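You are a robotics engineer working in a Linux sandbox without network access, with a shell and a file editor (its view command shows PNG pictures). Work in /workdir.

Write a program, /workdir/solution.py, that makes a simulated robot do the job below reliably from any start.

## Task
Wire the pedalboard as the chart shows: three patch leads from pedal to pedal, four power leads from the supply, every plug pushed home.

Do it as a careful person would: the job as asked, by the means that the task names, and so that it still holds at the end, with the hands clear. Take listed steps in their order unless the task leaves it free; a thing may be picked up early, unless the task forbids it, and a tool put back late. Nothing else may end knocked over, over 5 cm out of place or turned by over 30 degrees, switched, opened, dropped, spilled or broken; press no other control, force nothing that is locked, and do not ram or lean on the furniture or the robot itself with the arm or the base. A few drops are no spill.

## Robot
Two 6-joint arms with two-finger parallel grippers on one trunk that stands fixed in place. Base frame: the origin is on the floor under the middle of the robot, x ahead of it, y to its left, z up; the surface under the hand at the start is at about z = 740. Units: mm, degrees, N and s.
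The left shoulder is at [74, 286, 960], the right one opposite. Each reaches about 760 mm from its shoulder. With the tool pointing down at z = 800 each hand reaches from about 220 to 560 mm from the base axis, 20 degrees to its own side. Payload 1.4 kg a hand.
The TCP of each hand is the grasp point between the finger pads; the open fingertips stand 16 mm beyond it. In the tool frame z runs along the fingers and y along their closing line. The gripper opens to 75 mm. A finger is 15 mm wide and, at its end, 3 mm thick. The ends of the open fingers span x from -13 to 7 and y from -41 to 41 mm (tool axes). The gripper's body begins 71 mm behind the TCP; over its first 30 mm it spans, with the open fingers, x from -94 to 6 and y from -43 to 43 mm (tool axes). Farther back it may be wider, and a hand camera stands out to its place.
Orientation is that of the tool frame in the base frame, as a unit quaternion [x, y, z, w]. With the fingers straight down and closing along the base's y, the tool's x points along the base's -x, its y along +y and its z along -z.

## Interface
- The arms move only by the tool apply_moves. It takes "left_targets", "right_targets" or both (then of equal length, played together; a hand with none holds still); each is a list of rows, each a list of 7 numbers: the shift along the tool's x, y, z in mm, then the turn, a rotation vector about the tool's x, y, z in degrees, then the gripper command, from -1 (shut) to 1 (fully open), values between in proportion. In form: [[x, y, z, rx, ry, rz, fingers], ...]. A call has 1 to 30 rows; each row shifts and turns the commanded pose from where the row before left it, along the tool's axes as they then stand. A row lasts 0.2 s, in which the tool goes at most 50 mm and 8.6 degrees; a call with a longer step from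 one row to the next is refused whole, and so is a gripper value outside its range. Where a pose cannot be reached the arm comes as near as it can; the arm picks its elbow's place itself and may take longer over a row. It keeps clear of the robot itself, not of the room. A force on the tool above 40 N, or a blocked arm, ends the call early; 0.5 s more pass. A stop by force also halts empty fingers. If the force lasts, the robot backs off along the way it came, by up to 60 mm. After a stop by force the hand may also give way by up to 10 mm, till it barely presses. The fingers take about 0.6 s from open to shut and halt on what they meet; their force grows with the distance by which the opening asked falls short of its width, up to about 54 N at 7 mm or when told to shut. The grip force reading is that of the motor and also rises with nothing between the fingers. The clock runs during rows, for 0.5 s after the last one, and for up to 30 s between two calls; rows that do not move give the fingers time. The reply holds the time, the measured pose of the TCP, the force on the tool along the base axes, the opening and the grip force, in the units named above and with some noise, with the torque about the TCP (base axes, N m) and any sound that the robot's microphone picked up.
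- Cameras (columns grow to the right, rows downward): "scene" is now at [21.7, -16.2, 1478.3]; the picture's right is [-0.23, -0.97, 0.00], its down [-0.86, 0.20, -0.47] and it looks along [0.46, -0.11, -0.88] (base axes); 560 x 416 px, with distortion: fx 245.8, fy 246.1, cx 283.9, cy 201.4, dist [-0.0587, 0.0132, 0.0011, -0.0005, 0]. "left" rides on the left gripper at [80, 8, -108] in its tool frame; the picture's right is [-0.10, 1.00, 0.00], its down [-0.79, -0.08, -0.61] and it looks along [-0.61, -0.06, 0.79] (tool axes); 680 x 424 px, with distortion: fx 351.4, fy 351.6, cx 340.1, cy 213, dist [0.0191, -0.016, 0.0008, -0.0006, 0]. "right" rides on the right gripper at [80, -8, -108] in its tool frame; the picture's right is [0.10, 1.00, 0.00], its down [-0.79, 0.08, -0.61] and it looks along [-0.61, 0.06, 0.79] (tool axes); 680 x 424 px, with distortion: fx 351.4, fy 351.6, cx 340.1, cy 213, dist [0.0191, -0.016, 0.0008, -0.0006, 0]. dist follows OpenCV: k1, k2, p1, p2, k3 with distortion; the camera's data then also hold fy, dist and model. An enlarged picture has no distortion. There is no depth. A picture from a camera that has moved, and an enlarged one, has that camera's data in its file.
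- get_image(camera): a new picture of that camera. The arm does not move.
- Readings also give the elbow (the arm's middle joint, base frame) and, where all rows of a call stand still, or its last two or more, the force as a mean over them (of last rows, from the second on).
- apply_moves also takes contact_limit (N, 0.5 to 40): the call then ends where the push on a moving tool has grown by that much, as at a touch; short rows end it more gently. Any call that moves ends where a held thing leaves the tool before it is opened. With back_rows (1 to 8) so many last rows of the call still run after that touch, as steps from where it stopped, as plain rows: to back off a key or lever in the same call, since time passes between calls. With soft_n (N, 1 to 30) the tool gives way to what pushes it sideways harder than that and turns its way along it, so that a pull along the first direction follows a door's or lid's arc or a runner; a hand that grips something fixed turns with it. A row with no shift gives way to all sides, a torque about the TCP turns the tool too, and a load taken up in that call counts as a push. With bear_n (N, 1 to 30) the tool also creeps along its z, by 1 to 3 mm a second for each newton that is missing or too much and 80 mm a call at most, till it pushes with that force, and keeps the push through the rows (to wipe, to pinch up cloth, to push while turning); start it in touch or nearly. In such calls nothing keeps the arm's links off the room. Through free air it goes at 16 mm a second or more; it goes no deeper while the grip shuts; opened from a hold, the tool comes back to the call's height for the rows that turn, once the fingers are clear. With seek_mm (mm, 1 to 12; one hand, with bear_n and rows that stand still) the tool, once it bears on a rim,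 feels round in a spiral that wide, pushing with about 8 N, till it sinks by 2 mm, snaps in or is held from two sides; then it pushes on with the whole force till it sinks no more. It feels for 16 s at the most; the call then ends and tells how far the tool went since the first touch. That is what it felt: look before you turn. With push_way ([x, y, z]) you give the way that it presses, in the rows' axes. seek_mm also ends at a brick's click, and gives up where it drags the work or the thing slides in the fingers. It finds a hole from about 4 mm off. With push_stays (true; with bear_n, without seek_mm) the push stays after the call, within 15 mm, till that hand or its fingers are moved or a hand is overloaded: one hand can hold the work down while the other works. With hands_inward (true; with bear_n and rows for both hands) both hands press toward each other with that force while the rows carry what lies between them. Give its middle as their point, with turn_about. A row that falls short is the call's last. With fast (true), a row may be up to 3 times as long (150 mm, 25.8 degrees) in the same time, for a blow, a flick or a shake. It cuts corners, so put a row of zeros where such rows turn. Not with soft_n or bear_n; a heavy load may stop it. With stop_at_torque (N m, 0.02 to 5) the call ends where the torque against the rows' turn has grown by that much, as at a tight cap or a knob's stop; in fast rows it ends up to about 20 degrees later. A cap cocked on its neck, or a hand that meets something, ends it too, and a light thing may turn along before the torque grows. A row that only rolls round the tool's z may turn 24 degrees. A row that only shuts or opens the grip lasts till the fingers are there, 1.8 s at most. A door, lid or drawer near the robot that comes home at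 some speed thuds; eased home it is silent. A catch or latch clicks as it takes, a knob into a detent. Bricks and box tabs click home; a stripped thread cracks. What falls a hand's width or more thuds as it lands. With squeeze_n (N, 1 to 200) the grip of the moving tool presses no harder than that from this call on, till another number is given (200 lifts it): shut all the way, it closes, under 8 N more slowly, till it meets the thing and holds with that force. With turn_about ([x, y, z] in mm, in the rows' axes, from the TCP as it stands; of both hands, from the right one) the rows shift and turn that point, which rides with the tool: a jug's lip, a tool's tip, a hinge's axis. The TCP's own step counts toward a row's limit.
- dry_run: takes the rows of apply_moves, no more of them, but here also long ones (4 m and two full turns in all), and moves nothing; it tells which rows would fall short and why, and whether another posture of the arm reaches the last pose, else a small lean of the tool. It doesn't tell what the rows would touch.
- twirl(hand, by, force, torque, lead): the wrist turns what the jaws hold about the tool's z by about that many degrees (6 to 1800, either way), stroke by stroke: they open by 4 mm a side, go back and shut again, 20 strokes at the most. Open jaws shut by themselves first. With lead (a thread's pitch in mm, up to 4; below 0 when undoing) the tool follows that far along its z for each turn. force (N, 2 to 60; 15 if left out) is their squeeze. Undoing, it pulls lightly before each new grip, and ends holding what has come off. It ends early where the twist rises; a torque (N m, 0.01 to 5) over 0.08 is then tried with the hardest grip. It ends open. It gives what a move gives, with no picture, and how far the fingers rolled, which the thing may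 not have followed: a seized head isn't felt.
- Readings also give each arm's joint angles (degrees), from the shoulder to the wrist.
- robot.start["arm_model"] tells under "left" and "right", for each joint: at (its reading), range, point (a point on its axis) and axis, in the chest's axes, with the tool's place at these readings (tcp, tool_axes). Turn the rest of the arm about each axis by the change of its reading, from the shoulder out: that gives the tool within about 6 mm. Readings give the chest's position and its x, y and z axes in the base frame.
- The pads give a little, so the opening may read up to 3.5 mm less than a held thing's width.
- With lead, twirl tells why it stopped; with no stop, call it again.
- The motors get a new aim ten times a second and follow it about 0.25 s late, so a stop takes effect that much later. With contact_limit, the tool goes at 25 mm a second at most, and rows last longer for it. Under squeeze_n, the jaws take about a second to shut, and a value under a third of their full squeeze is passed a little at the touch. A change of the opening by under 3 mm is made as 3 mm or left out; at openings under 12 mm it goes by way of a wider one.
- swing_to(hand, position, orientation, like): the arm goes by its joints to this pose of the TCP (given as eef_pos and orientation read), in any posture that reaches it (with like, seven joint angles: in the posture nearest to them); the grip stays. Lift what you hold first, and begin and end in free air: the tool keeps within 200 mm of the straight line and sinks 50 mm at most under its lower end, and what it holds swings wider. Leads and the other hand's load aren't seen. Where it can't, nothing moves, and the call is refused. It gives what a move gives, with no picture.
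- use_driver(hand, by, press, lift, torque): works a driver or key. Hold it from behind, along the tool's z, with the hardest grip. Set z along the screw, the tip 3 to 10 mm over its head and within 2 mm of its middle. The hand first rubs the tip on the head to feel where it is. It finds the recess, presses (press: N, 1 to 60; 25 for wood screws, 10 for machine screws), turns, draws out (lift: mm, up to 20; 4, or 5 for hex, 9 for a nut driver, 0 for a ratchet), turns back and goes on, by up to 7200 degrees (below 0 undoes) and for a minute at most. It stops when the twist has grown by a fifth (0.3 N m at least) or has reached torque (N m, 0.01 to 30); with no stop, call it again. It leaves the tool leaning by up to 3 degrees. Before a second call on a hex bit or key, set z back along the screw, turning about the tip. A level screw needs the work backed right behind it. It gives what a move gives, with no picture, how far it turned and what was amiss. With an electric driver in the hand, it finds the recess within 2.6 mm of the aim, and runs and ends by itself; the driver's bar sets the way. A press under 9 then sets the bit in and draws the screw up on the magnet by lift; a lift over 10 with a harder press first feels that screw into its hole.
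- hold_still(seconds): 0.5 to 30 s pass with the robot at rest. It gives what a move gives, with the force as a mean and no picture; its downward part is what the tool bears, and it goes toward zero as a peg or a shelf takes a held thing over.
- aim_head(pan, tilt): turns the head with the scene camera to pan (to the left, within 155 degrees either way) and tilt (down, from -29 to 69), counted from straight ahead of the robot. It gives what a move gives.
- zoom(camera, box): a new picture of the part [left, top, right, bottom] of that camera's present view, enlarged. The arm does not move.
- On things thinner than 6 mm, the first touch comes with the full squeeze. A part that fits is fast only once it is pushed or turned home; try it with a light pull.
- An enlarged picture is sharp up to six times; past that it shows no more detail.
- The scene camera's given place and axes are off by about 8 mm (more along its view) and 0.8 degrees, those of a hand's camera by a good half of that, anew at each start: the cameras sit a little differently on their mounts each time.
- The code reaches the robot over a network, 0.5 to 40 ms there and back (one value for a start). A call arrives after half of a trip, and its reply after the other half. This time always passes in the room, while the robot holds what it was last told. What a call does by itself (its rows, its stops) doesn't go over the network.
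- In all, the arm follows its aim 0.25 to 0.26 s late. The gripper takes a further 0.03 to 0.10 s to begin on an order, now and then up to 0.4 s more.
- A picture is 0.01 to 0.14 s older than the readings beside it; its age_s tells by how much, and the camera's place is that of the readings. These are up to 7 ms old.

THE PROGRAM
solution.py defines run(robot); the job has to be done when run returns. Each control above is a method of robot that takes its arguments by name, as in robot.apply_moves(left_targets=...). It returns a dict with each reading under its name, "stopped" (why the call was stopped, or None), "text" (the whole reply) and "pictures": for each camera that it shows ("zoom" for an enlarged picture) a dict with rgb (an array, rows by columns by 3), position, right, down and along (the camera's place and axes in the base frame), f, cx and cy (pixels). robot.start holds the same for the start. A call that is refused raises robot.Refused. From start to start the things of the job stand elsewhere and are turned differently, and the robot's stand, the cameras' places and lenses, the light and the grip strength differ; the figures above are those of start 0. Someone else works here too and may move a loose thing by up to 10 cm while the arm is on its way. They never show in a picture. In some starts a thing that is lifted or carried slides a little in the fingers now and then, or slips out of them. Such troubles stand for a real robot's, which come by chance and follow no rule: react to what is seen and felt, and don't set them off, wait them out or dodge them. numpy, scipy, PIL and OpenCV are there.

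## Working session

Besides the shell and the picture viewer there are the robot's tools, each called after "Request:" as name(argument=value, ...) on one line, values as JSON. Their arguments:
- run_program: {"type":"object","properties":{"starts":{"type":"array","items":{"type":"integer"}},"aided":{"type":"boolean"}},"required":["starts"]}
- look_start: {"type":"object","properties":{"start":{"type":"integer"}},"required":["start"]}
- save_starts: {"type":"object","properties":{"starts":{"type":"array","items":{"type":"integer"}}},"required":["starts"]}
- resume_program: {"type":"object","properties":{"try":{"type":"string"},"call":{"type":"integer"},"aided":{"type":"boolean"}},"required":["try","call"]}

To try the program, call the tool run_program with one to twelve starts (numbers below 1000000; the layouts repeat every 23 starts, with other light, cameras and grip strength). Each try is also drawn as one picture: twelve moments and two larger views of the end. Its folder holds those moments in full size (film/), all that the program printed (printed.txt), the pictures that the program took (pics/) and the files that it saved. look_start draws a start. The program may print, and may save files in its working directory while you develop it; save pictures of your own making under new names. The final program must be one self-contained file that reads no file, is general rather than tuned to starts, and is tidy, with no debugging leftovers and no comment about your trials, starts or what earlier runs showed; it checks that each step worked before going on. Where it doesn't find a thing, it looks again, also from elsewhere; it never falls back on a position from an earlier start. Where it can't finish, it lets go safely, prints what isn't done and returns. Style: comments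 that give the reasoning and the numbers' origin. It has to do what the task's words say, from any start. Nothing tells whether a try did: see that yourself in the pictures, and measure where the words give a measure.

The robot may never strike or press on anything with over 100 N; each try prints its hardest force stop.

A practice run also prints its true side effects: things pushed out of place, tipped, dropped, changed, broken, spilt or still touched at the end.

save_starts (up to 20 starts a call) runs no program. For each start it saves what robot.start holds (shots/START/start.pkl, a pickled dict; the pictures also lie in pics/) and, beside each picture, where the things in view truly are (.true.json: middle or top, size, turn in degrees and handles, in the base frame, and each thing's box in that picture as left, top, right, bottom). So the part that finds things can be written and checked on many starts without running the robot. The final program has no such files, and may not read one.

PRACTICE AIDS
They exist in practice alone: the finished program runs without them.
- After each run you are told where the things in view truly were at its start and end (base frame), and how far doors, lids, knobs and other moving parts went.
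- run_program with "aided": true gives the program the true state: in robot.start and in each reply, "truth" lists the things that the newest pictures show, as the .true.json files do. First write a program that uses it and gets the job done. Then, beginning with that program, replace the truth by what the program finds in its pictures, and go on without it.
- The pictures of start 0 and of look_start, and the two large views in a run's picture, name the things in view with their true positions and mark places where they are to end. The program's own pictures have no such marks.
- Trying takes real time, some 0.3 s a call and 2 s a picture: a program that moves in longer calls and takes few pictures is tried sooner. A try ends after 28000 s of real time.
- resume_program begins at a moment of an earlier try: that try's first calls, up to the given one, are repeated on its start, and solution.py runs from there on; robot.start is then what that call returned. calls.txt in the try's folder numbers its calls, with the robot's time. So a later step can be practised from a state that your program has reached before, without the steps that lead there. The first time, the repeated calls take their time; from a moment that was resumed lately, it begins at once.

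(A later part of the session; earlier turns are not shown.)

```bash
cd /workdir/dev && cat p3.py
```

```text
# ---------------------------------------------------------------------------------------------
# Choosing what to do next. Costs are rough marks for risk: 0 is a plain case, 10 a poor one.

NEVER = 1000.
CARRY = 45.         # the TCP's height while it carries: the plug passes 25 mm over those in their sockets
HOVER = 45.         # from this high over a grasp the hand camera sees the whole plug past the fingers
STAGE = -72.        # the TCP's x where a plug comes down before its socket
# Ways to take a plug, each as (skew, lean, tilt): turned against it (the closing fingers set it
# straight), leaning away from the board or, below 0, from the robot's plate, and more upright,
# which lifts the camera over that plate.
STYLES = np.array([(skew, 0, tilt) for skew in (0, -8, 8, -16, 16) for tilt in (30, 20)]
                  + [(0, lean, tilt) for lean in (-25, -15, 15, 25) for tilt in (30, 20)]
                  + [(-27, 0, 30), (27, 0, 30), (0, 0, 0), (0, 0, -20), (0, -20, 0), (0, 0, 45)], float)

Style = namedtuple('Style', 'skew lean tilt lift')            # skew is near 180 to take a plug backwards
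Grasp = namedtuple('Grasp', 'arm kind style aside')           # the hand comes down and goes up so far aside
Step = namedtuple('Step', 'cost lead plug grasp socket way')  # to a socket by a way, or laid down at its end


def pads_on(kind, middle, heading):
    return middle + towards(heading) * (kind.body / 2 - kind.grip)


def opening_for(kind, skew):
    """5.5 mm to spare on each side, and more where the pads stand slantwise."""
    return kind.width + 11 + 15 * np.abs(np.sin(skew * RAD))


def grip_pose(kind, middle, heading, skew=0., lean=0., tilt=30., lift=0.):
    """The tool's pose that takes a plug. The fingers' lowest corner, 16.5 mm under the TCP, goes down
    to 0.7 mm over the plug's underside. Tilted by 30 degrees the pads' middle is 6.5 mm ahead of
    the TCP; at 20 degrees the fingers overhang more and have to stay farther from the pedal."""
    turned = heading + skew
    roll = -lean * np.sign(np.sin(turned * RAD))
    ahead, height = np.interp(tilt, (-20, 20, 30, 45), (0, 8, 6.5, 9)), 17.2 - kind.width / 2 - ramp(tilt, 30, 45) + lift
    dip = (opening_for(kind, skew) / 2 - 2) * np.abs(np.sin(lean * RAD))      # a leaning hand's lower finger
    over = apply(about(EZ, turned) @ about(EX, roll), np.multiply.outer(height, EZ) - np.multiply.outer(ahead, EX))
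    return pads_on(kind, middle, heading) + over + np.multiply.outer(dip, EZ), posture(turned, tilt, roll)


def hand_outline(opening):
    """Points on the outside of the fingers, the gripper's body and the camera, in the tool's frame.
    A finger is a blade that grows forward (-x) and thicker from its tip."""
    points = [corners(np.linspace(front, 5.5, 2 + int((5.5 - front) / 12)), (-opening / 2 - thick, opening / 2 + thick), (z,))
              for z, front, thick in ((16, -6, 3), (8, -13, 5), (0, -20, 6.5), (-10, -30, 8), (-20, -41, 12),
                                      (-30, -51, 16), (-42, -70, 21), (-52, -75, 25))]
    points += [corners((-75, -35, 6), (-43, 0, 43), (-60, -85)), corners((65, 95), (-24, 24), (-103, -130))]
    return np.concatenate(points)


def without_fingers(view):
    """A hand camera's picture with the wide open fingers painted over, lest a tip pass for a black plug."""
    outline, hidden = hand_outline(80), np.zeros(view.rgb.shape[:2], np.uint8)
    for side in (1, -1):
        outside = outline[(outline[:, 2] > -55) & (side * outline[:, 1] > 0)]
        finger = np.r_[outside, outside * [1, 0, 1] + 37 * side * EY]
        cv2.fillConvexPoly(hidden, cv2.convexHull(np.int32(view.project(finger))), 1)
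    return cv2.inpaint(view.rgb, cv2.dilate(hidden, np.ones((15, 15))), 3, cv2.INPAINT_TELEA)


def socket_costs(arm, socket):
    """The cost of putting a plug into this socket, for each of the STYLES that it may be held in.
    A nearly straight elbow can't push well, and a push needs room in the wrist's range. Beyond
    the middle of the board an arm leaves the other one no way to hold the board."""
    kind, costs = TAKES[socket], np.full(len(STYLES), NEVER)
    for tilt in (30., 20.) if kind is PATCH else (30.,):      # a power plug is too short for 20 degrees
        home, R = grip_pose(kind, np.array([-kind.body / 2, SOCKETS[socket], 0]), 0., tilt=tilt)
        q, margin = arm.solve(np.array([(STAGE, SOCKETS[socket], CARRY), home - (kind.pin + 9) * EX, home + 6 * EX]), R)
        if margin.min() > 2:
            costs[STYLES[:, 2] == tilt] = 8 * ramp(q[2, 2], 50, 10) + 2 * ramp(margin.min(), 12, 2)
    return costs + (arm.side * SOCKETS[socket] < 0) * (2.5 if kind is PATCH else 5)


def hits_board(p, R, opening, seated):
    """Whether the hand comes within 3 mm of the board's plate, pedals, knobs or plugs in their sockets."""
    x, y, z = np.moveaxis(p[..., None, :] + hand_outline(opening) @ back(R), -1, 0)
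    hit = (x > -11) & (np.abs(y) < 318) & (z < -15)
    hit |= (np.abs(y) < 296) & (((x > -3) & (z < 25)) | ((x > 24) & (z < 46) & (np.abs(y) > 92)))
    for socket in seated:
        kind = TAKES[socket]
        hit |= (x > -kind.body - kind.relief - 8) & (np.abs(y - SOCKETS[socket]) < 11) & (z < 10)
    return hit.any(-1)


class Planner:
    """Weighs the possible steps on the table as one look shows it."""

    def __init__(self, job, eye, plan, leads):
        self.eye, self.plan, self.leads, self.known_spots = eye, plan, leads, {}
        self.arms, self.seated, self.misses, self.tries = arms, seated, _, _ = job.arms, job.seated, job.misses, job.tries
        self.reach = {(arm, socket): socket_costs(arm, socket) for arm in arms for socket in TAKES if socket not in seated}
        # A finished lead is stiff enough to stand out from its sockets as an arch, 40 mm over the
        # table and at most 170 mm far. It is what shows of its colour there besides the loose leads.
        masks = {colour: ramp(mask, .45, .8) for colour, mask in plan.solids.items()}
        arches = np.zeros(plan.rgb.shape[:2], np.float32)
        for colour in {line.colour for line in CHART if set(line[1:]) <= set(seated)}:
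            arch = masks[colour] * (np.abs(plan.places - (-95, 0, 0))[..., :2] < (75, 280)).all(-1)
            for lead in (lead for lead in leads if lead.colour == colour):
                plan.draw(arch, lead.course, 0, 11)
                for plug in lead.plugs:
                    plan.draw(arch, np.array([root(KIND[colour], plug), plug.middle + 8 * towards(plug.heading)]), 0, 19)
            arches = np.maximum(arches, arch)
        overhead = plan.read(cv2.blur(arches, (3, 3)), eye.drop(plan.places * [1, 1, 0], plan.HEIGHT))
        self.room = np.minimum(cv2.distanceTransform(np.uint8(overhead < .5), cv2.DIST_L2, 5), 100)
        self.cables = np.max(list(masks.values()), 0) * (1 - cv2.dilate(arches, np.ones((3, 3))))
        self.bodies = cv2.morphologyEx(self.cables, cv2.MORPH_OPEN, cv2.getStructuringElement(cv2.MORPH_ELLIPSE, (8, 8)))
        for lead in leads:        # bare metal and a shiny face have the table's grey, so pins and bodies are drawn in
            kind = KIND[lead.colour]
            for plug in lead.plugs:
                axis = plug.middle + np.outer(kind.body / 2 + np.array([-kind.body, -4, 4, kind.pin - 2]), towards(plug.heading))
                plan.draw(self.bodies, axis[:2], 1, 8)
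                plan.draw(self.bodies, axis[2:], .6, 5)

    def under_arch(self, middle, heading):
        """1 if a plug that lies so, or the fingers round it, would hook an arch when lifted; 0 if surely not."""
        X = middle[..., None, :] + np.array([[-14], [0], [14]]) * towards(heading)[..., None, :]
        return ramp(self.plan.read(self.room, X).min(-1), 24, 6)

    def clutter(self, kind, middle, heading):
        """How much of where the two fingers come down is taken by cables, and by plugs."""
        spots = corners(np.linspace(-11, 11, 8) + kind.body / 2 - kind.grip, np.linspace(2.5, 9.5, 4) + kind.width / 2, (0,))
        X = middle[..., None, None, :] + np.array([spots, spots * [1, -1, 1]]) @ back(about(EZ, heading))[..., None, :, :]
        return [self.plan.read(image, X).mean(-1).max(-1) for image in (self.cables, self.bodies)]

    def grasp_costs(self, arm, kind, middle, heading, backwards=False, seated=None):
        """For plugs that lie so, the cost of each of the STYLES, and the arm's posture in it."""
        middle = middle * [1, 1, 0] + (TABLE + kind.width / 2) * EZ
        p, R = grip_pose(kind, middle[:, None], heading[:, None], *(STYLES + [180 * backwards, 0, 0]).T)
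        q, margin = arm.solve(p, R)
        margin = np.minimum.reduce([margin] + [arm.solve(p + (z - p[..., 2:]) * EZ, R, q)[1] for z in (10, CARRY)])
        blocked = (margin < 1.5) | hits_board(p, R, kind.width + 12, self.seated if seated is None else seated)
        cables, bodies = self.clutter(kind, middle, heading)
        cost = ((6 * cables + 25 * bodies + 3 * self.under_arch(pads_on(kind, middle, heading), heading))[:, None]
                + np.abs(STYLES - STYLES[0]) @ [.12, .12, .04] + ramp(margin, 10, 0) + 2 * ramp(q[..., 2], 35, 5))
        cost += 25 * (kind.grip > kind.body) * (STYLES[:, 1] != 0)      # leaning fingers mostly shut above a bare cable
        return np.where(blocked, NEVER, cost), q

    def grasps(self, kind, plug, sockets=(), backwards=False):
        """Each arm's best way to take this plug for each of these sockets: (cost, grasp, socket, posture).
        With no sockets, its best way at each tilt, for the tilt decides where the plug can be laid."""
        found = []
        # A patch plug is tall enough to be taken above a cable beside it.
        lift = 2.5 if kind is PATCH and self.clutter(kind, plug.middle, plug.heading)[0] > .08 else 0.
        failed = [arm for arm, where in self.misses if norm(where - pads_on(kind, *plug[:2])) < 12]
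        for arm in self.arms:
            (costs,), (q,) = self.grasp_costs(arm, kind, plug.middle[None], np.array([plug.heading]), backwards)
            # Something lies over a plug that shows badly; and what has failed may fail again.
            costs += 15 * max(.95 - plug.score, 0) + 2. ** (len(failed) + failed.count(arm)) - 1
            for socket, total in ([(socket, costs + self.reach[arm, socket] + 6 * self.tries.count(socket)) for socket in sockets]
                                  or [(None, costs + NEVER * (STYLES[:, 2] != tilt)) for tilt in np.unique(STYLES[:, 2])]):
                i = total.argmin()
                if total[i] < NEVER:
                    style = Style(*STYLES[i] + [180 * backwards, 0, 0], lift)
                    cost, aside = self.way_in(arm, kind, plug, style)
                    found.append((total[i] + cost, Grasp(arm, kind, style, aside), socket, q[i]))
        return found

    def way_in(self, arm, kind, plug, style):
        """Where the hand comes down, seen from the plug, and what that costs. To a plug under an
        arch it slides in from the side, and the fingers push the arch out of the way."""
        pads = pads_on(kind, plug.middle, plug.heading)
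        if not self.under_arch(pads, plug.heading):
            return 0, np.zeros(3)
        aside = np.multiply.outer(np.arange(0, 61, 10), towards(np.arange(0., 360, 30))).reshape(-1, 3)
        p, R = grip_pose(kind, plug.middle, plug.heading, *style)
        blocked = (arm.solve(p + aside + 7 * EZ, R)[1] < 1) | hits_board(p + aside + 7 * EZ, R, kind.width + 12, self.seated)
        costs = norm(aside) / 25 + 12 * self.under_arch(pads + aside, plug.heading) + NEVER * blocked
        return costs.min(), aside[costs.argmin()]

    def finishing_costs(self, colour, first, middle, heading):
        """The cost of bringing a lead's last plug, lying so, to its socket. It has to turn in from
        the side of that socket, or the cable would cross itself in a tight loop."""
        second, costs = partner(first), np.full(len(middle), NEVER)
        for arm in self.arms:
            if self.reach[arm, second].min() < NEVER:
                cost = self.grasp_costs(arm, KIND[colour], middle, heading, seated=[*self.seated, first])[0]
                costs = np.minimum(costs, (cost + self.reach[arm, second]).min(1))
        return costs + np.where(onward(first) * wrap(heading) < -20, NEVER, 0)

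    def riding(self, first, middle, heading):
        """1 if the cable comes to such a plug over an arch so close by that the plug hangs nose down."""
        way = bearing(middle - outlet(first))
        return self.under_arch(middle - 25 * towards(heading) - 20 * towards(way), way)

    @staticmethod
    def dragging(colour, plug, other, socket, style):
        """Ways to a socket for a patch plug, whose lead is too stiff to hang: straight there; or
        along the board, so that the rest trails towards the second socket; or first away from the
        board, which draws the rest into the open. With them, how each leaves the other plug, and its risk."""
        kind, length, s = KIND[colour], CABLE[colour], onward(socket)
        start, end = np.array([min(plug.middle[0], STAGE), plug.middle[1], CARRY]), np.array([STAGE, SOCKETS[socket], CARRY])
        ways = np.array([[start, (2 * start + end) / 3, (start + 2 * end) / 3, end]]
                        + [[start, end + s * ahead * EY, end - s * beyond * EY, end]
                           for ahead, beyond in ((0, 70), (110, 0), (110, 60), (190, 70))]
                        + [[start, end - s * beyond * EY - 110 * EX, end - s * beyond * EY, end] for beyond in (0, 90)])
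        headings = wrap(plug.heading + style.skew) * np.array([1, .7, .4, 0])
        poses = posture(headings, style.tilt, -style.lean * np.sign(headings[0]) * np.array([1, .5, 0, 0]))
        # The other plug is drawn along as by a string, and at the end the cable's stiffness swings it
        # out. That of the short leads leaves it within 24 degrees of the socket's axis, turned by 38 at most.
        place, heading = np.tile(root(kind, other) * [1, 1, 0], (len(ways), 1)), np.full(len(ways), other.heading)
        anchor, nearest = outlet(socket), length
        hands = [(hand * [1, 1, 0] - 10 * EX, 70) for i in range(3) for hand in np.linspace(ways[:, i], ways[:, i + 1], 20)]
        hands += [(hand, 36) for hand in np.linspace(hands[-1][0], anchor, 10)]
        for hand, height in hands:
            nearest = np.minimum(nearest, norm(place - hand))
            drawn = np.maximum(norm(place - hand) - .97 * np.sqrt(length ** 2 - height ** 2), 0)
            way = bearing(place - hand)
            place = place - towards(way) * drawn[:, None]
            heading = heading + wrap(way - heading) * (1 - np.exp(-drawn / 25))
        limp = ramp(length, 150, 300)
        swing = np.clip(wrap(bearing(place - anchor) - 180), -24 - 56 * limp, 24 + 56 * limp)
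        place = anchor + towards(180 + swing) * norm(place - anchor)[:, None]
        heading = 180 + np.clip(wrap(heading - 180), -38 - 100 * limp, 38 + 100 * limp)
        # A slack cable lies anyhow. A stiff one that is pushed swings far out, and sweeps the table.
        risk = 3 * limp * ramp(norm(place - anchor) / length, .85, .55) + (9 - 6 * limp) * ramp(nearest / length, .65, .35)
        return ways, poses, place + towards(heading) * (kind.body / 2 + kind.relief - 2), heading, risk

    @staticmethod
    def hanging(colour, plug, _, socket, style):
        """Ways to a socket for a power plug. Its lead is lifted until it hangs clear of the arches,
        which draws it out from under them, and is let down in front of them. The other plug hangs
        65 mm behind the hand and touches the table when the hand is about as high as the cable is
        long. A brisk way sideways then tips it over, pin away from the socket."""
        kind, length, s = KIND[colour], CABLE[colour], onward(socket)
        x, along, top = corners((-80, -105, -130), length * np.array([.15, .3, .45, .6]), (length + 50, length + 10)).T
        over, end = np.c_[x, SOCKETS[socket] + s * along, top], np.array([STAGE, SOCKETS[socket], CARRY])
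        start, touch = np.r_[plug.middle[:2], CARRY + 15], over * [1, 1, 0] + length * EZ
        tipped = touch + np.outer(STAGE - x, EX) / 4 - [0, 65 * s, 55]
        lifted = np.array([min(start[0], -90), start[1], 0]) + np.outer(top, EZ)
        ways = np.stack(np.broadcast_arrays(start, lifted, over, touch, tipped, end), 1)
        headings = wrap(plug.heading + style.skew) * np.array([1, .4, 0, 0, 0, 0])
        # So high up the wrist reaches only with the hand more nearly level.
        poses = posture(headings, np.array([style.tilt, 60, 60, 52, 47, style.tilt]), -style.lean * np.sign(headings[0]) * np.eye(6)[0])
        chord = (over - 65 * EX - 15 * s * EY - outlet(socket)) * [1, 1, 0]
        share = np.minimum(norm(chord) / length, .9)
        heading = bearing(chord) - s * 190 * (1 - share)       # the slack bows out, away from the board
        place = outlet(socket) + towards(bearing(chord)) * (share * length)[:, None]
        risk = 3 * ramp(share, .75, .5) + 4 * (top < length + 30)
        return ways, poses, place + towards(heading) * (kind.body / 2 + kind.relief - 2), heading, risk

    def free(self, colour):
        """The sockets that a loose lead of this colour may go to."""
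        return [socket for line in CHART if line.colour == colour and not set(line) & set(self.seated) for socket in line[1:]]

    def starts(self, lead):
        """Steps that put a first plug of this loose lead in, weighed with the second to follow."""
        steps, kind = [], KIND[lead.colour]
        travel = self.dragging if kind is PATCH else self.hanging
        # Leads with no plug beyond the reach of the arches to come should go first. So should the
        # one nearest the table's edge, before the stiff cable of another can push it over.
        wait = 4 * max(ramp(np.hypot(plug.middle[0] / 170, plug.middle[1] / 290), .9, 1.1) for plug in lead.plugs)
        if kind is PATCH:
            wait += 6 * ramp(max(lead.course[:, 0].mean() - other.course[:, 0].mean()
                                 for other in self.leads if KIND[other.colour] is PATCH), 10, 40)
        for plug in lead.plugs:
            other = next((p for p in lead.plugs if p is not plug), plug)
            for cost, grasp, socket, _ in self.grasps(kind, plug, self.free(lead.colour)):
                start = plug._replace(middle=plug.middle + grasp.aside)
                ways, poses, middle, heading, risk = travel(lead.colour, start, other, socket, grasp.style)
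                # The other plug may lie 10 mm and 15 degrees off the forecast; at the worst it has to be laid anew.
                then = [self.finishing_costs(lead.colour, socket, middle - 10 * EX, heading + off) for off in (-15, 15)]
                total = (cost + wait + risk + 10 * (other is plug) + norm(np.diff(ways[..., :2], axis=1)).sum(1) / 150
                         + np.minimum(then, 8).mean(0) + 5 * self.under_arch(middle, heading) + 2 * self.riding(socket, middle, heading)
                         + 10 * self.plan.read(self.plan.off_table, middle) + NEVER * (grasp.arm.solve(ways, poses)[1].min(1) < 1))
                i = total.argmin()
                steps.append(Step(total[i], lead, plug, grasp, socket, list(zip(ways[i], poses))))
                dbg.forecast[id(steps[-1].way)] = i, ways[i, 2, :2], middle[i, :2], wrap(heading[i])  #DBG
        return steps

    def finishes(self, lead):
        """Steps that put the last plug of this lead in."""
        return [Step(cost, lead, plug, grasp, socket, [(np.array([STAGE, SOCKETS[socket], CARRY]), posture(0., grasp.style.tilt))])
                for plug in lead.plugs if onward(lead.socket) * plug.heading > -20
                for cost, grasp, socket, _ in self.grasps(KIND[lead.colour], plug, [partner(lead.socket)])]

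    def spots(self, colour, socket):
        """Places and headings for the last plug of a lead, on the curve that its cable takes by itself
        towards the second socket, or only on the way there; and what it would cost to go on from them."""
        if socket not in self.known_spots:
            kind, s = KIND[colour], onward(socket)
            off, share, bend = np.r_[corners(np.arange(20, 81, 10), (.75, .85, .93), (10, 25, 40)),
                                     corners(np.arange(-60, 41, 20), (.55, .7, .85), (-40, -10, 20))].T
            heading = s * (180 - off - bend)
            middle = (outlet(socket) + towards(s * (180 - off)) * (share * CABLE[colour])[:, None]
                      + towards(heading) * (kind.body / 2 + kind.relief))
            # Once it is let go the cable straightens out; that of a short lead also pushes the plug back.
            sprung = self.finishing_costs(colour, socket, middle - 18 * EX, heading + s * .7 * bend)
            strain = ramp(CABLE[colour], 300, 150) * (ramp(off + bend, 60, 100) + ramp(share, .9, .7))
            cost = ((self.finishing_costs(colour, socket, middle, heading) + np.minimum(sprung, 16)) / 2
                    + 3 * self.riding(socket, middle, heading) + 4 * strain)
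            again = np.min([self.grasp_costs(arm, kind, middle, heading, backwards)[0]
                            for arm in self.arms for backwards in (False, True)], (0, 2))
            self.known_spots[socket] = middle, heading, np.minimum(cost + NEVER * (off < 20), again + 22 - (2 * off + bend) / 20)
        return map(np.copy, self.known_spots[socket])

    def shifts(self, lead, plug, seated=None, behind=0.):
        """Steps that only lay this plug where it can be taken better, holding it or, so far behind
        the usual place, its cable. They cost the more, the more of them have been in vain."""
        kind = KIND[lead.colour]
        held = kind._replace(grip=kind.grip + behind)
        if lead.socket:
            middle, heading, then = self.spots(lead.colour, lead.socket)
            turn = heading % 360 - plug.heading % 360
        else:
            x, dy, turn = corners(np.arange(-200, -60, 25), np.arange(-90, 91, 30), (-75, -40, 0, 40, 75)).T
            middle, heading = np.c_[x, np.clip(plug.middle[1] + dy, -300, 300), 0 * x], plug.heading + turn
            then = np.min([self.grasp_costs(arm, kind, middle, heading, seated=seated)[0]
                           + np.min([self.reach[arm, socket] for socket in self.free(lead.colour)], 0) for arm in self.arms], (0, 2))
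            # A cable is better drawn than pushed, which might shove its other end off the table.
            far = max(lead.course[[0, -1]], key=lambda end: norm(end - plug.middle))[:2]
            then += np.abs(turn) / 40 + np.maximum(norm(plug.middle[:2] - far) - norm(middle[:, :2] - far), 0) / 15
        middle[:, 2] = TABLE + kind.width / 2
        # A plug may end some 15 mm from where it is let go, and the fingers need as much again.
        cables, bodies = (self.plan.read(cv2.blur(image, (n, n)), middle) for image, n in ((self.cables, 21), (self.bodies, 51)))
        way = norm((middle - plug.middle)[:, :2])
        then += (10 * cables + 80 * bodies + 30 * self.under_arch(middle, heading) + 20 * self.plan.read(self.plan.off_table, middle)
                 + way / 150 + NEVER * (way + np.abs(turn) < 25 + behind / 3) + 2 * self.tries.count(lead.colour))
        steps = []
        for cost, grasp, _, q0 in self.grasps(held, plug) + self.grasps(held, plug, backwards=True):
            start = np.r_[plug.middle[:2], middle[0, 2]]
            p, R = grip_pose(held, start, plug.heading, *grasp.style)
            p, R = middle + about(EZ, turn) @ (p - start), about(EZ, turn) @ R
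            q, margin = grasp.arm.solve(p, R)
            margin = np.minimum(margin, grasp.arm.solve(p + (CARRY - p[:, 2:]) * EZ, R, q)[1])
            blocked = (margin < 2) | (np.abs(grasp.arm.turn(q0, q) - turn) > 90) | hits_board(p, R, kind.width + 12, self.seated)
            total = cost + 5 + then + np.where(blocked, NEVER, 0)
            i = total.argmin()
            steps.append(Step(total[i], lead, plug, grasp, None, [(p[i], R[i])]))
        return steps

    def tugs(self, lead):
        """Steps that take this lead by its cable, to draw an end that is hidden or out of reach into
        the open. What is beyond the fingers counts as one long, straight plug."""
        kind, steps = KIND[lead.colour], []
        for course in (lead.course,) if lead.socket else (lead.course, lead.course[::-1]):
            plain = (self.plan.read(self.plan.ridges[lead.colour], course) > .4) & (self.plan.read(self.plan.off_table, course) < .4)
            usable = []
            for i in (i for i in range(len(course) - 5, len(course) // 4, -5) if plain[i - 3:i + 4].all() and len(usable) < 5):
                heading, behind = bearing(course[i + 3] - course[i - 3]), 3 * (len(course) - i) + kind.relief + kind.body - kind.grip
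                end = Plug(course[i] + towards(heading) * (behind + kind.grip - kind.body / 2), heading, 1.)
                if ways := [step for step in self.shifts(lead, end, behind=behind) if step.cost < NEVER / 2]:
                    usable.append(i)
                    steps += [step._replace(cost=step.cost + 3 + behind / 30) for step in ways]
        return steps

    def steps(self):
        """All steps that may come next, the best first."""
        def best():
            return min([step.cost for step in steps], default=NEVER)

        patches = [socket for socket, kind in TAKES.items() if kind is PATCH]
        begun = [lead for lead in self.leads if lead.socket]
        loose = [lead for lead in self.leads if not lead.socket]
        due = [lead for lead in loose if KIND[lead.colour] is (POWER if set(patches) <= set(self.seated) else PATCH)]
        steps = []
        if not self.seated:       # a power lead whose plugs both lie close under the patch sockets must come out first
            for lead in (lead for lead in loose if KIND[lead.colour] is POWER):
                middle, heading, _ = map(np.array, zip(*lead.plugs))
                if min(self.grasp_costs(arm, POWER, middle, heading, seated=patches)[0].min() for arm in self.arms) == NEVER:
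                    steps += [step._replace(cost=step.cost - 50) for plug in lead.plugs for step in self.shifts(lead, plug, patches)]
        for lead in begun:
            steps += self.finishes(lead)
            if best() > 5:
                steps += [step for plug in lead.plugs for step in self.shifts(lead, plug)]
            if best() > 15:
                steps += self.tugs(lead)
        if best() > 20:       # with two leads half in at once, one may get threaded through the other: a last resort
            steps += [step._replace(cost=step.cost + 80 * len(begun)) for lead in due for step in self.starts(lead)]
        if best() > 20:       # move a plug that is due, or one that crowds it
            wanted = [plug for lead in begun or due for plug in lead.plugs]
            steps += [step._replace(cost=step.cost + 10) for lead in loose for plug in lead.plugs
                      if any(norm(plug.middle - other.middle) < 40 for other in wanted) for step in self.shifts(lead, plug)]
        if best() > 25 and not begun:
            steps += [step._replace(cost=step.cost + 10) for lead in due for step in self.tugs(lead)]
        return sorted((step for step in steps if step.cost < NEVER / 2), key=lambda step: step.cost)


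def partner(socket):
    line, = (line for line in CHART if socket in line)
    return line.left if socket == line.right else line.right


def outlet(socket):
    """Where the cable leaves the plug in this socket."""
    return np.array([-TAKES[socket].body - TAKES[socket].relief, SOCKETS[socket], 0])


def onward(socket):
    """1 if this socket's partner is to the left of it, else -1."""
    return np.sign(SOCKETS[partner(socket)] - SOCKETS[socket])
```

```bash
cd /workdir/dev && sed -n 1,330p p4.py
```

```text
# ---------------------------------------------------------------------------------------------
# Doing it.

HOME = .5       # the gap between a plug and its socket is measured to 0.2 mm
STEEP = 14.     # a plug that is taken more steeply than this leaves the hand camera too low at the socket


class Board:
    """The board's frame: where it stood in the base frame when first seen, and how it has slid since."""

    def __init__(self):
        self.origin, self.axes = np.zeros(3), np.eye(3)
        self.shift, self.turn = np.zeros(3), np.eye(3)

    def from_base(self, p, R):
        return ((p - self.origin) @ self.axes - self.shift) @ self.turn, self.turn.T @ self.axes.T @ R


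class Hold(namedtuple('Hold', 'kind middle axes')):
    """A held plug, in the tool's frame."""

    def aligned(self):
        """The pin's tip in the tool's frame, and the tool's axes that point the pin into the board."""
        along = self.axes[:, 0]
        return self.middle + along * (self.kind.body / 2 + self.kind.pin), rotm(np.cross(posture(0.) @ along, EX)) @ posture(0.)


def body_corners(kind, middle, axes, spare):
    l, w = kind.body / 2 + spare, kind.width / 2 + spare / 2
    return middle + corners((-l, l), (-w, w), (-w, w)) @ axes.T


class Push:
    """A held plug at its socket's mouth, and the pushes that take it in. They are level, since a side
    force jams the pin. Each eases off again, for the robot takes a lasting one for a blocked arm."""
    DOWN = np.array([-.2, 0, -1])       # the way the other hand presses: down, and a little against the push

    def __init__(self, arm, hold, mouth):
        self.arm, self.kind, self.mouth = arm, hold.kind, mouth
        self.tip, self.R = hold.aligned()
        self.lag, self.snaps, self.bracing = arm.aim - arm.q, arm.snaps, None

    def depth(self):
        p, R = self.arm.pose(pushing=True)
        return (p + R @ self.tip - self.mouth)[0]

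    def snapped(self):
        return self.arm.snaps > self.snaps

    def press(self, ahead, *forces):
        """Aims so far ahead of where the pin is, and with these forces in turn. Gives the way made.
        A firm push wiggles the plug by 2 degrees and 2.5 N, which saves a third of the force."""
        arm, before, aims, others = self.arm, self.depth(), [], None
        target = self.mouth + (before + ahead) * EX
        q = arm.solve(target - self.R @ self.tip, self.R, arm.q)[0]
        for i, force in enumerate(forces):
            y, z, _ = towards(90. * i) * (force == max(forces) >= 9)
            R = rotm([0, 2 * z * RAD, 2 * y * RAD]) @ self.R
            wiggle = arm.solve(target - R @ self.tip, R, q)[0] - q
            wiggle /= max(np.abs(wiggle).max() / 6, 1)        # a nearly straight elbow would swing far
            aims.append(q + self.lag + wiggle + arm.give(q, self.mouth, [force, 2.5 * y, 2.5 * z]))
        if self.bracing:
            q, give = self.bracing        # past 20 degrees of give the robot would take the joint for blocked
            others = [q + give * np.clip(force - 2, 0, 20 / np.abs(give).max()) for force in forces]
        try:
            arm.send(aims, others)
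        except Miss:      # the robot has stopped the push, which leaves the plug where it is
            pass
        p, Q = arm.pose(pushing=True)  #DBG
        dbg.log('    F', max(forces), p + Q @ self.tip - self.mouth, rotv(Q @ self.R.T) / RAD, *([arm.other.pose(True)[0] - arm.other.model(self.bracing[0])[0]] if self.bracing else []))  #DBG
        return self.depth() - before

    def enter(self):
        """Light pushes; whether the pin has found the hole. A patch plug slides in by 11 mm freely. A
        power plug stalls at 3.5 mm, which is within the error of its measured place, but then gives
        way by some 1.5 mm under 7.5 N, as it does not on the rim."""
        for _ in range(5):
            if self.press(5, 1.5, 1.5) < 2.5:
                break
        gain = self.press(5, 4.5, 4.5) + self.press(5, 7.5, 7.5, 7.5, 3)
        return self.snapped() or (self.depth() > 8 if self.kind is PATCH else self.depth() + 2 * gain > 3.5) or self.holds()

    def holds(self):
        """A pull of about 2 N; whether the pin stays in. If not, it ends clear of the mouth."""
        before = self.depth()
        self.press(-14, 0, 0, 0)
        return self.depth() > before - 5

    def brace(self):
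        """Sets the other hand's fingertips on the supply's bare top, as near this socket as leaves both
        hands room. Of the poses that it can reach it takes the one in which its wrist gives least."""
        helper, y = self.arm.other, self.mouth[1]
        point = np.array([45, np.clip(y + 190 * helper.side, -48, 48), TOP])
        inward, tilt, lean = corners(np.arange(0, 51, 10), np.arange(5, 56, 10), np.arange(0, 41, 10)).T
        R = posture(-helper.side * inward, tilt, -helper.side * lean)
        p = point - R @ [5, 0, 16]
        over = p + [0, 30 * helper.side, 50]
        q, margin = helper.solve(p, R)
        margin = np.minimum(margin, helper.solve(over, R, q)[1])
        hand = p[:, None] + hand_outline(0) @ back(R)
        apart = np.where(hand[..., 2] > 55, helper.side * (hand[..., 1] - y), NEVER).min(1)     # the pushing hand takes 43
        give = helper.give(q, point, self.DOWN)
        cost = (np.abs(give).max(1) + lean / 40 + 2 * ramp(q[:, 2], 45, 15) + ramp(margin, 15, 3) + ramp(apart, 80, 58)
                + NEVER * ((margin < 3) | (apart < 58) | hits_board(p + 5 * EZ, R, 0, ())))
        i = cost.argmin()
        dbg.log('  brace', point[1], inward[i], tilt[i], lean[i], 'give', np.abs(give[i]).max(), 'apart', apart[i], 'q', q[i], cost[i])  #DBG
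        if cost[i] < NEVER:
            helper.width = 0
            helper.go((over[i], R[i]), (p[i] + 8 * EZ, R[i]), swing=True)
            self.bracing = q[i], give[i]

    def drive(self, most):
        """Harder and harder, up to this force, until the plug snaps home; whether it has.

        Left to itself the board slides from 19 N on in its middle and from 13 N at its ends, where
        it turns about the far end; the plugs take 12 to 25 N. So the other hand holds the board
        down. It can't if this arm has reached across to its side."""
        y = self.mouth[1]
        if not self.snapped() and self.arm.side * y > 0:
            self.brace()
        if not self.bracing:
            most = np.interp(abs(y), (0, 140, 280), (15.5, 12, 9))
        force = min(10.5, most)
        for _ in range(12):
            # If the plug seems to be past home, the board or the fingers have slid; a new grip does better.
            if self.snapped() or self.depth() > self.kind.pin + (5 if force < 21 else 0) or force > most:
                break
            if self.press(5, force - 4, *[force] * 8, .6 * force, 3) < 2.5 and not self.snapped():
                force += np.clip(most - force, .1, 2.5)
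        if self.snapped():        # that is some 2 mm short of home
            force = min(force, 18)
            self.press(3, force - 4, *[force] * 5, .6 * force, 3)
        self.press(0, 1.5, 0, 0)
        dbg.log('  pushed', y, self.snapped(), force, self.depth())  #DBG
        return self.snapped()


class Job:
    def __init__(self, robot):
        self.robot, self.board = robot, Board()
        self.arms = left, right = [Arm(robot, self.board, name) for name in ('left', 'right')]
        left.other, right.other = right, left
        self.seated = {}      # socket: how far its plug still stands out; 0 is home
        self.snapped = {}     # socket whose plug was heard to snap: how often it has been pushed since
        self.misses = []      # (arm, place of its pads) of the steps that put no plug in
        self.tries = []       # since the last plug went in: the sockets missed, and the colours laid anew
        self.leads = []       # the leads with a loose end, as last seen
        self.head = None      # the scene camera's whole view, in the board's frame

    # Getting to know the board and the arms.

    def park(self, arm):
        """Beside the shoulder, out of the scene camera's view of the table."""
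        arm.go(self.board.from_base(np.array([170., 480 * arm.side, 1000]), posture(30. * arm.side)), swing=True)

    def scene(self, X):
        return View(self.robot.zoom(camera='scene', box=self.head.box(X))).at(self.head.p, self.head.R)

    def locate_board(self):
        for pan, tilt in ((0, 62), (0, 55), (15, 60), (-15, 60)):
            self.robot.aim_head(pan=pan, tilt=tilt)
            given = View(self.robot.get_image(camera='scene'))
            origin, axes = find_board(given)
            self.head = given.at((given.p - origin) @ axes, axes.T @ given.R)
            seen, marks, _ = resect(self.scene(corners((-10, 130), (-300, 300), (TABLE, 30))), 8, 1, (32, 10, 3))
            dbg.log('board', marks)  #DBG
            if marks >= 12:
                self.head = given.at(seen.p, seen.R)
                axes = given.R @ seen.R.T
                self.board.origin = np.r_[(given.p - axes @ seen.p)[:2], SOCKET_HEIGHT]
                self.board.axes = about(EZ, bearing(axes[:, 0]))
                return
        raise Miss('the pedalboard was not found')

    def calibrate(self, arm):
        """Looks at the board with the wrist turned different ways, which tells the errors apart."""
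        pictures, good = [], 0
        for x, y, z, heading, tilt in ((-40, 140, 150, 0, 10), (-120, 200, 70, -55, 25), (-50, 120, 50, 0, 25),
                                       (-170, 120, 30, 0, 3), (-130, 60, 70, 55, 25), (-150, 140, 60, 0, 35), (-90, 220, 110, -25, 20),
                                       (-90, 40, 110, 25, 20), (-100, 140, 80, 0, 30)):
            pose = np.array([x, y * arm.side, z], float), posture(heading * arm.side, tilt)
            if arm.solve(*pose)[1] < 8:
                continue
            arm.go(pose, swing=True)
            good += arm.look()[1] is not None
            pictures.append(arm.wide)
            if good >= 4 and len(pictures) >= 5 and arm.learn_fingertips(pictures):
                break
        self.park(arm)
        if good < 2:
            raise Miss(f'the {arm.name} hand camera did not see the board')

    def follow_board(self, shift, turn):
        turn = about(EZ, turn)
        self.board.shift, self.board.turn = self.board.shift + self.board.turn @ shift, self.board.turn @ turn
        self.head = self.head.at((self.head.p - shift) @ turn, turn.T @ self.head.R)

    def watch(self, xs=(-310, 16)):
        """Two enlarged halves of the table from the head. If the board has moved, its frame follows."""
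        for attempt in range(4):
            views = [self.scene(corners(xs, ys, (TABLE, TOP))) for ys in ((-420, 12), (-12, 420))]
            slid = board_shift(views, 8)
            dbg.log('slid', slid)  #DBG
            if slid:
                if norm(slid[0]) + 4 * abs(slid[1]) > 1:       # 1 degree is 4 mm at the outer sockets
                    self.follow_board(*slid)
                return [view.at(self.head.p, self.head.R) for view in views]
            if attempt:       # it has been moved far: back to the paint
                given = View(self.robot.get_image(camera='scene'))
                origin, axes = find_board(given)
                origin, axes = (origin - given.p) @ given.R @ self.head.R.T + self.head.p, self.head.R @ given.R.T @ axes
                self.follow_board(origin * [1, 1, 0], bearing(axes[:, 0]))
            slid = board_shift([self.scene(corners((-40, 160), (-330, 330), (TABLE, 30)))], 28)
            if slid:
                self.follow_board(*slid)
        raise Miss('the pedalboard is out of sight')

    def outlooks(self):
        """Views of the table: from the head; from there with the ground beside the board; from each hand."""
        yield self.watch()
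        yield self.watch((-340, 90))
        x, z, tilt = corners((-200, -160, -120, -80), (120, 80), (0, 15)).T
        for y, heading in ((170, 0), (40, 30), (260, -30)):
            for arm in self.arms:
                p, R = np.c_[x, 0 * x + y * arm.side, z], posture(heading * arm.side, tilt)
                for i in np.flatnonzero(arm.solve(p, R)[1] > 5)[:1]:
                    arm.width = 75
                    arm.go((p[i], R[i]), swing=True)
                    view = arm.look()[0]
                    view.rgb = without_fingers(arm.in_tool(arm.wide))
                    self.park(arm)
                    yield [view]

    def survey(self, views):
        """The table as these views show it: its plan, and the leads that still have a loose end."""
        plan = Plan(views, np.array([-330, -430]), np.array([90, 430]))
        leads = [lead for colour in KIND for lead in self.find_leads(plan, views[0], colour)]
        dbg.survey(self, plan, leads, views)  #DBG
        return plan, leads

    def find_leads(self, plan, eye, colour):
        kind, found, leads, taken = KIND[colour], [], [], []
        lines = [line[1:] for line in CHART if line.colour == colour and not set(line[1:]) <= set(self.seated)]
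        loose_ends, whole = 2 * sum(not set(line) & set(self.seated) for line in lines), int(CABLE[colour] / 3)
        plugs = plan.plugs(colour) if lines else []
        for socket in self.seated:      # a plug in its socket doesn't count, nor its relief, which looks like half of one
            body, relief = eye.drop(np.array([(-kind.body / 2, SOCKETS[socket], 0), outlet(socket)]), plan.HEIGHT)
            plugs = [plug for plug in plugs if norm(plug.middle - body) > 12 and (norm(plug.middle - relief) > 16 or plug.score > .85)]
        # A plug that an arch has come to cross is still where it was while half of it shows there.
        plugs += [old._replace(score=.9) for lead in self.leads if lines and lead.colour == colour for old in lead.plugs
                  if plan.filled(colour, old) > .5 and all(norm(old.middle - plug.middle) > kind.body / 2 for plug in plugs)]
        # A lead with an end hidden is still a lead, but only for want of a whole one.
        for socket in (socket for line in lines for socket in line if socket in self.seated):
            steps = plan.follow(colour, eye.drop(outlet(socket) + 2 * EX, plan.HEIGHT), 180., CABLE[colour] + 45)
            found += [(*plan.join(steps, colour, plug), socket, [plug]) for plug in plugs]
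            found.append((49.9, plan.course(steps[:whole]), socket, []))
        for i, plug in enumerate(plugs):
            steps = plan.follow(colour, root(kind, plug), plug.heading + 180, CABLE[colour] + 45)
            found += [(*plan.join(steps, colour, other), None, [plug, other]) for other in plugs[i + 1:]]
            doubt = 25 * (1.2 - plug.score) + 10 * plan.read(plan.off_table, plug.middle)
            found.append((40 + doubt, plan.course(steps[:whole]), None, [plug]))
        for cost, course, socket, ends in sorted(found, key=lambda lead: lead[0]):
            used = any(end is other for end in [*ends, socket] if end for other in taken)
            if cost < 50 and not used and (socket or len(ends) <= loose_ends):
                leads.append(Lead(colour, ends, socket, course))
                dbg.log(' lead', colour, socket, round(cost), [(p.middle[:2].round(), round(p.heading), round(p.score, 2)) for p in ends])  #DBG
                taken += [*ends, socket]
                loose_ends -= 0 if socket else len(ends)
        return leads

    # Taking a plug and laying it down.

    def measure(self, arm, kind, middle, axes, *doubts):
        """The edge fit of a plug that lies or sits near this pose; also the camera's view."""
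        p, R = arm.pose()
        view = arm.in_room(arm.zoom((body_corners(kind, middle, axes, 7) - p) @ R))
        return *fit_plug(view, kind, middle, axes, *doubts), view

    def take(self, colour, plug, grasp, eye):
        """Takes a plug, or its cable, that was seen so from `eye`."""
        arm, kind = grasp.arm, grasp.kind
        by_cable, pads = kind.grip > kind.body, pads_on(kind, *plug[:2])
        p, R = grip_pose(kind, np.r_[plug.middle[:2], TABLE + kind.width / 2], plug.heading, *grasp.style)
        arm.width = opening_for(kind, grasp.style.skew)
        arm.go((np.r_[p[:2], 70], R), (p + (HOVER + max(14 * grasp.aside.any(), 30 * by_cable)) * EZ, R), swing=True)
        view = arm.look()[0]
        plan = Plan([view], pads - 120, pads + 120)
        if not by_cable:
            return self.close_on(grasp, *self.find_plug(arm, colour, plug, eye, view, plan))
        # The cable may ride on the arches. It is where the two cameras' lines of sight meet.
        side, z, _ = corners(np.arange(-8, 9), np.arange(TABLE + 2, 16, 2), (0,)).T
        piece = pads + np.outer((-8, 0, 8), towards(plug.heading))
        X = eye.drop(piece, z[:, None]) + np.outer(side, towards(plug.heading + 90))[:, None]
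        shown = plan.read(plan.ridges[colour], view.drop(X, plan.HEIGHT)).mean(1)
        i = np.argmax(shown - np.abs(side) / 30 - z / 300)
        dbg.log('  cable', side[i], z[i], shown[i])  #DBG
        if shown[i] < .3:
            raise Miss('its cable no longer lies where it was seen')
        middle = X[i, 1] + plug.middle - pads
        return self.close_on(grasp, np.r_[middle[:2], max(z[i] - 3, TABLE + kind.width / 2)], about(EZ, plug.heading))

    def find_plug(self, arm, colour, plug, eye, view, plan):
        """A plug's middle and axes, as the hand camera shows them."""
        def shows(middle):
            return plan.read(cv2.blur(plan.masks[colour], (11, 11)), view.drop(middle, plan.HEIGHT))

        def fitted(guess, axes, level=False):
            doubts = ((3, 1.5, .8), (12, 3, 5)) if level else ((3, 1.5, 5), (12, 6, 5))
            middle, turned, strength, _ = self.measure(arm, kind, guess, axes, *doubts, level)
            dbg.log('  hover', (middle - guess) @ axes, 'z', middle[2] - lying, [pitch_of(axes), pitch_of(turned)], rotv(axes.T @ turned) / RAD, strength)  #DBG
            if strength < 1.3 or norm(view.drop(middle, guess[2]) - guess) > 7:      # weak edges, or those of something else
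                middle, turned, strength = guess, axes, min(strength, 1.3)
            elif middle[2] - lying < 2.5 and pitch_of(turned) < STEEP:      # the fit is least sure of its distance
                middle = view.drop(middle, np.clip(middle[2], lying - .7, lying))
            # Seen end on a plug has few edges, and they are the more easily matched by chance.
            return strength - .012 * max(pitch_of(turned), 0), middle, turned

        kind = KIND[colour]
        lying = TABLE + kind.width / 2
        flat = np.r_[plug.middle[:2], lying]
        near = [other for other in plan.plugs(colour, plug.heading + np.arange(-20., 21, 10)) if norm(other.middle - plug.middle) < 25]
        dbg.hover(plan, plug, near)  #DBG
        guesses = [flat] if shows(flat) > .3 or near else []
        if near:      # in this slanting view a plug's outline seems 4 mm farther off than its body is
            nearer = 4 * towards(heading_of(arm.pose()[1]))
            seen = view.drop(min((other.middle - nearer for other in near), key=lambda at: norm(at - plug.middle)), lying)
            guesses = [seen] if norm(seen - flat) < 4 else [flat, seen]
        fits = [fitted(guess, about(EZ, plug.heading)) for guess in guesses]
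        if not any(fit[0] > 1.8 for fit in fits):
```

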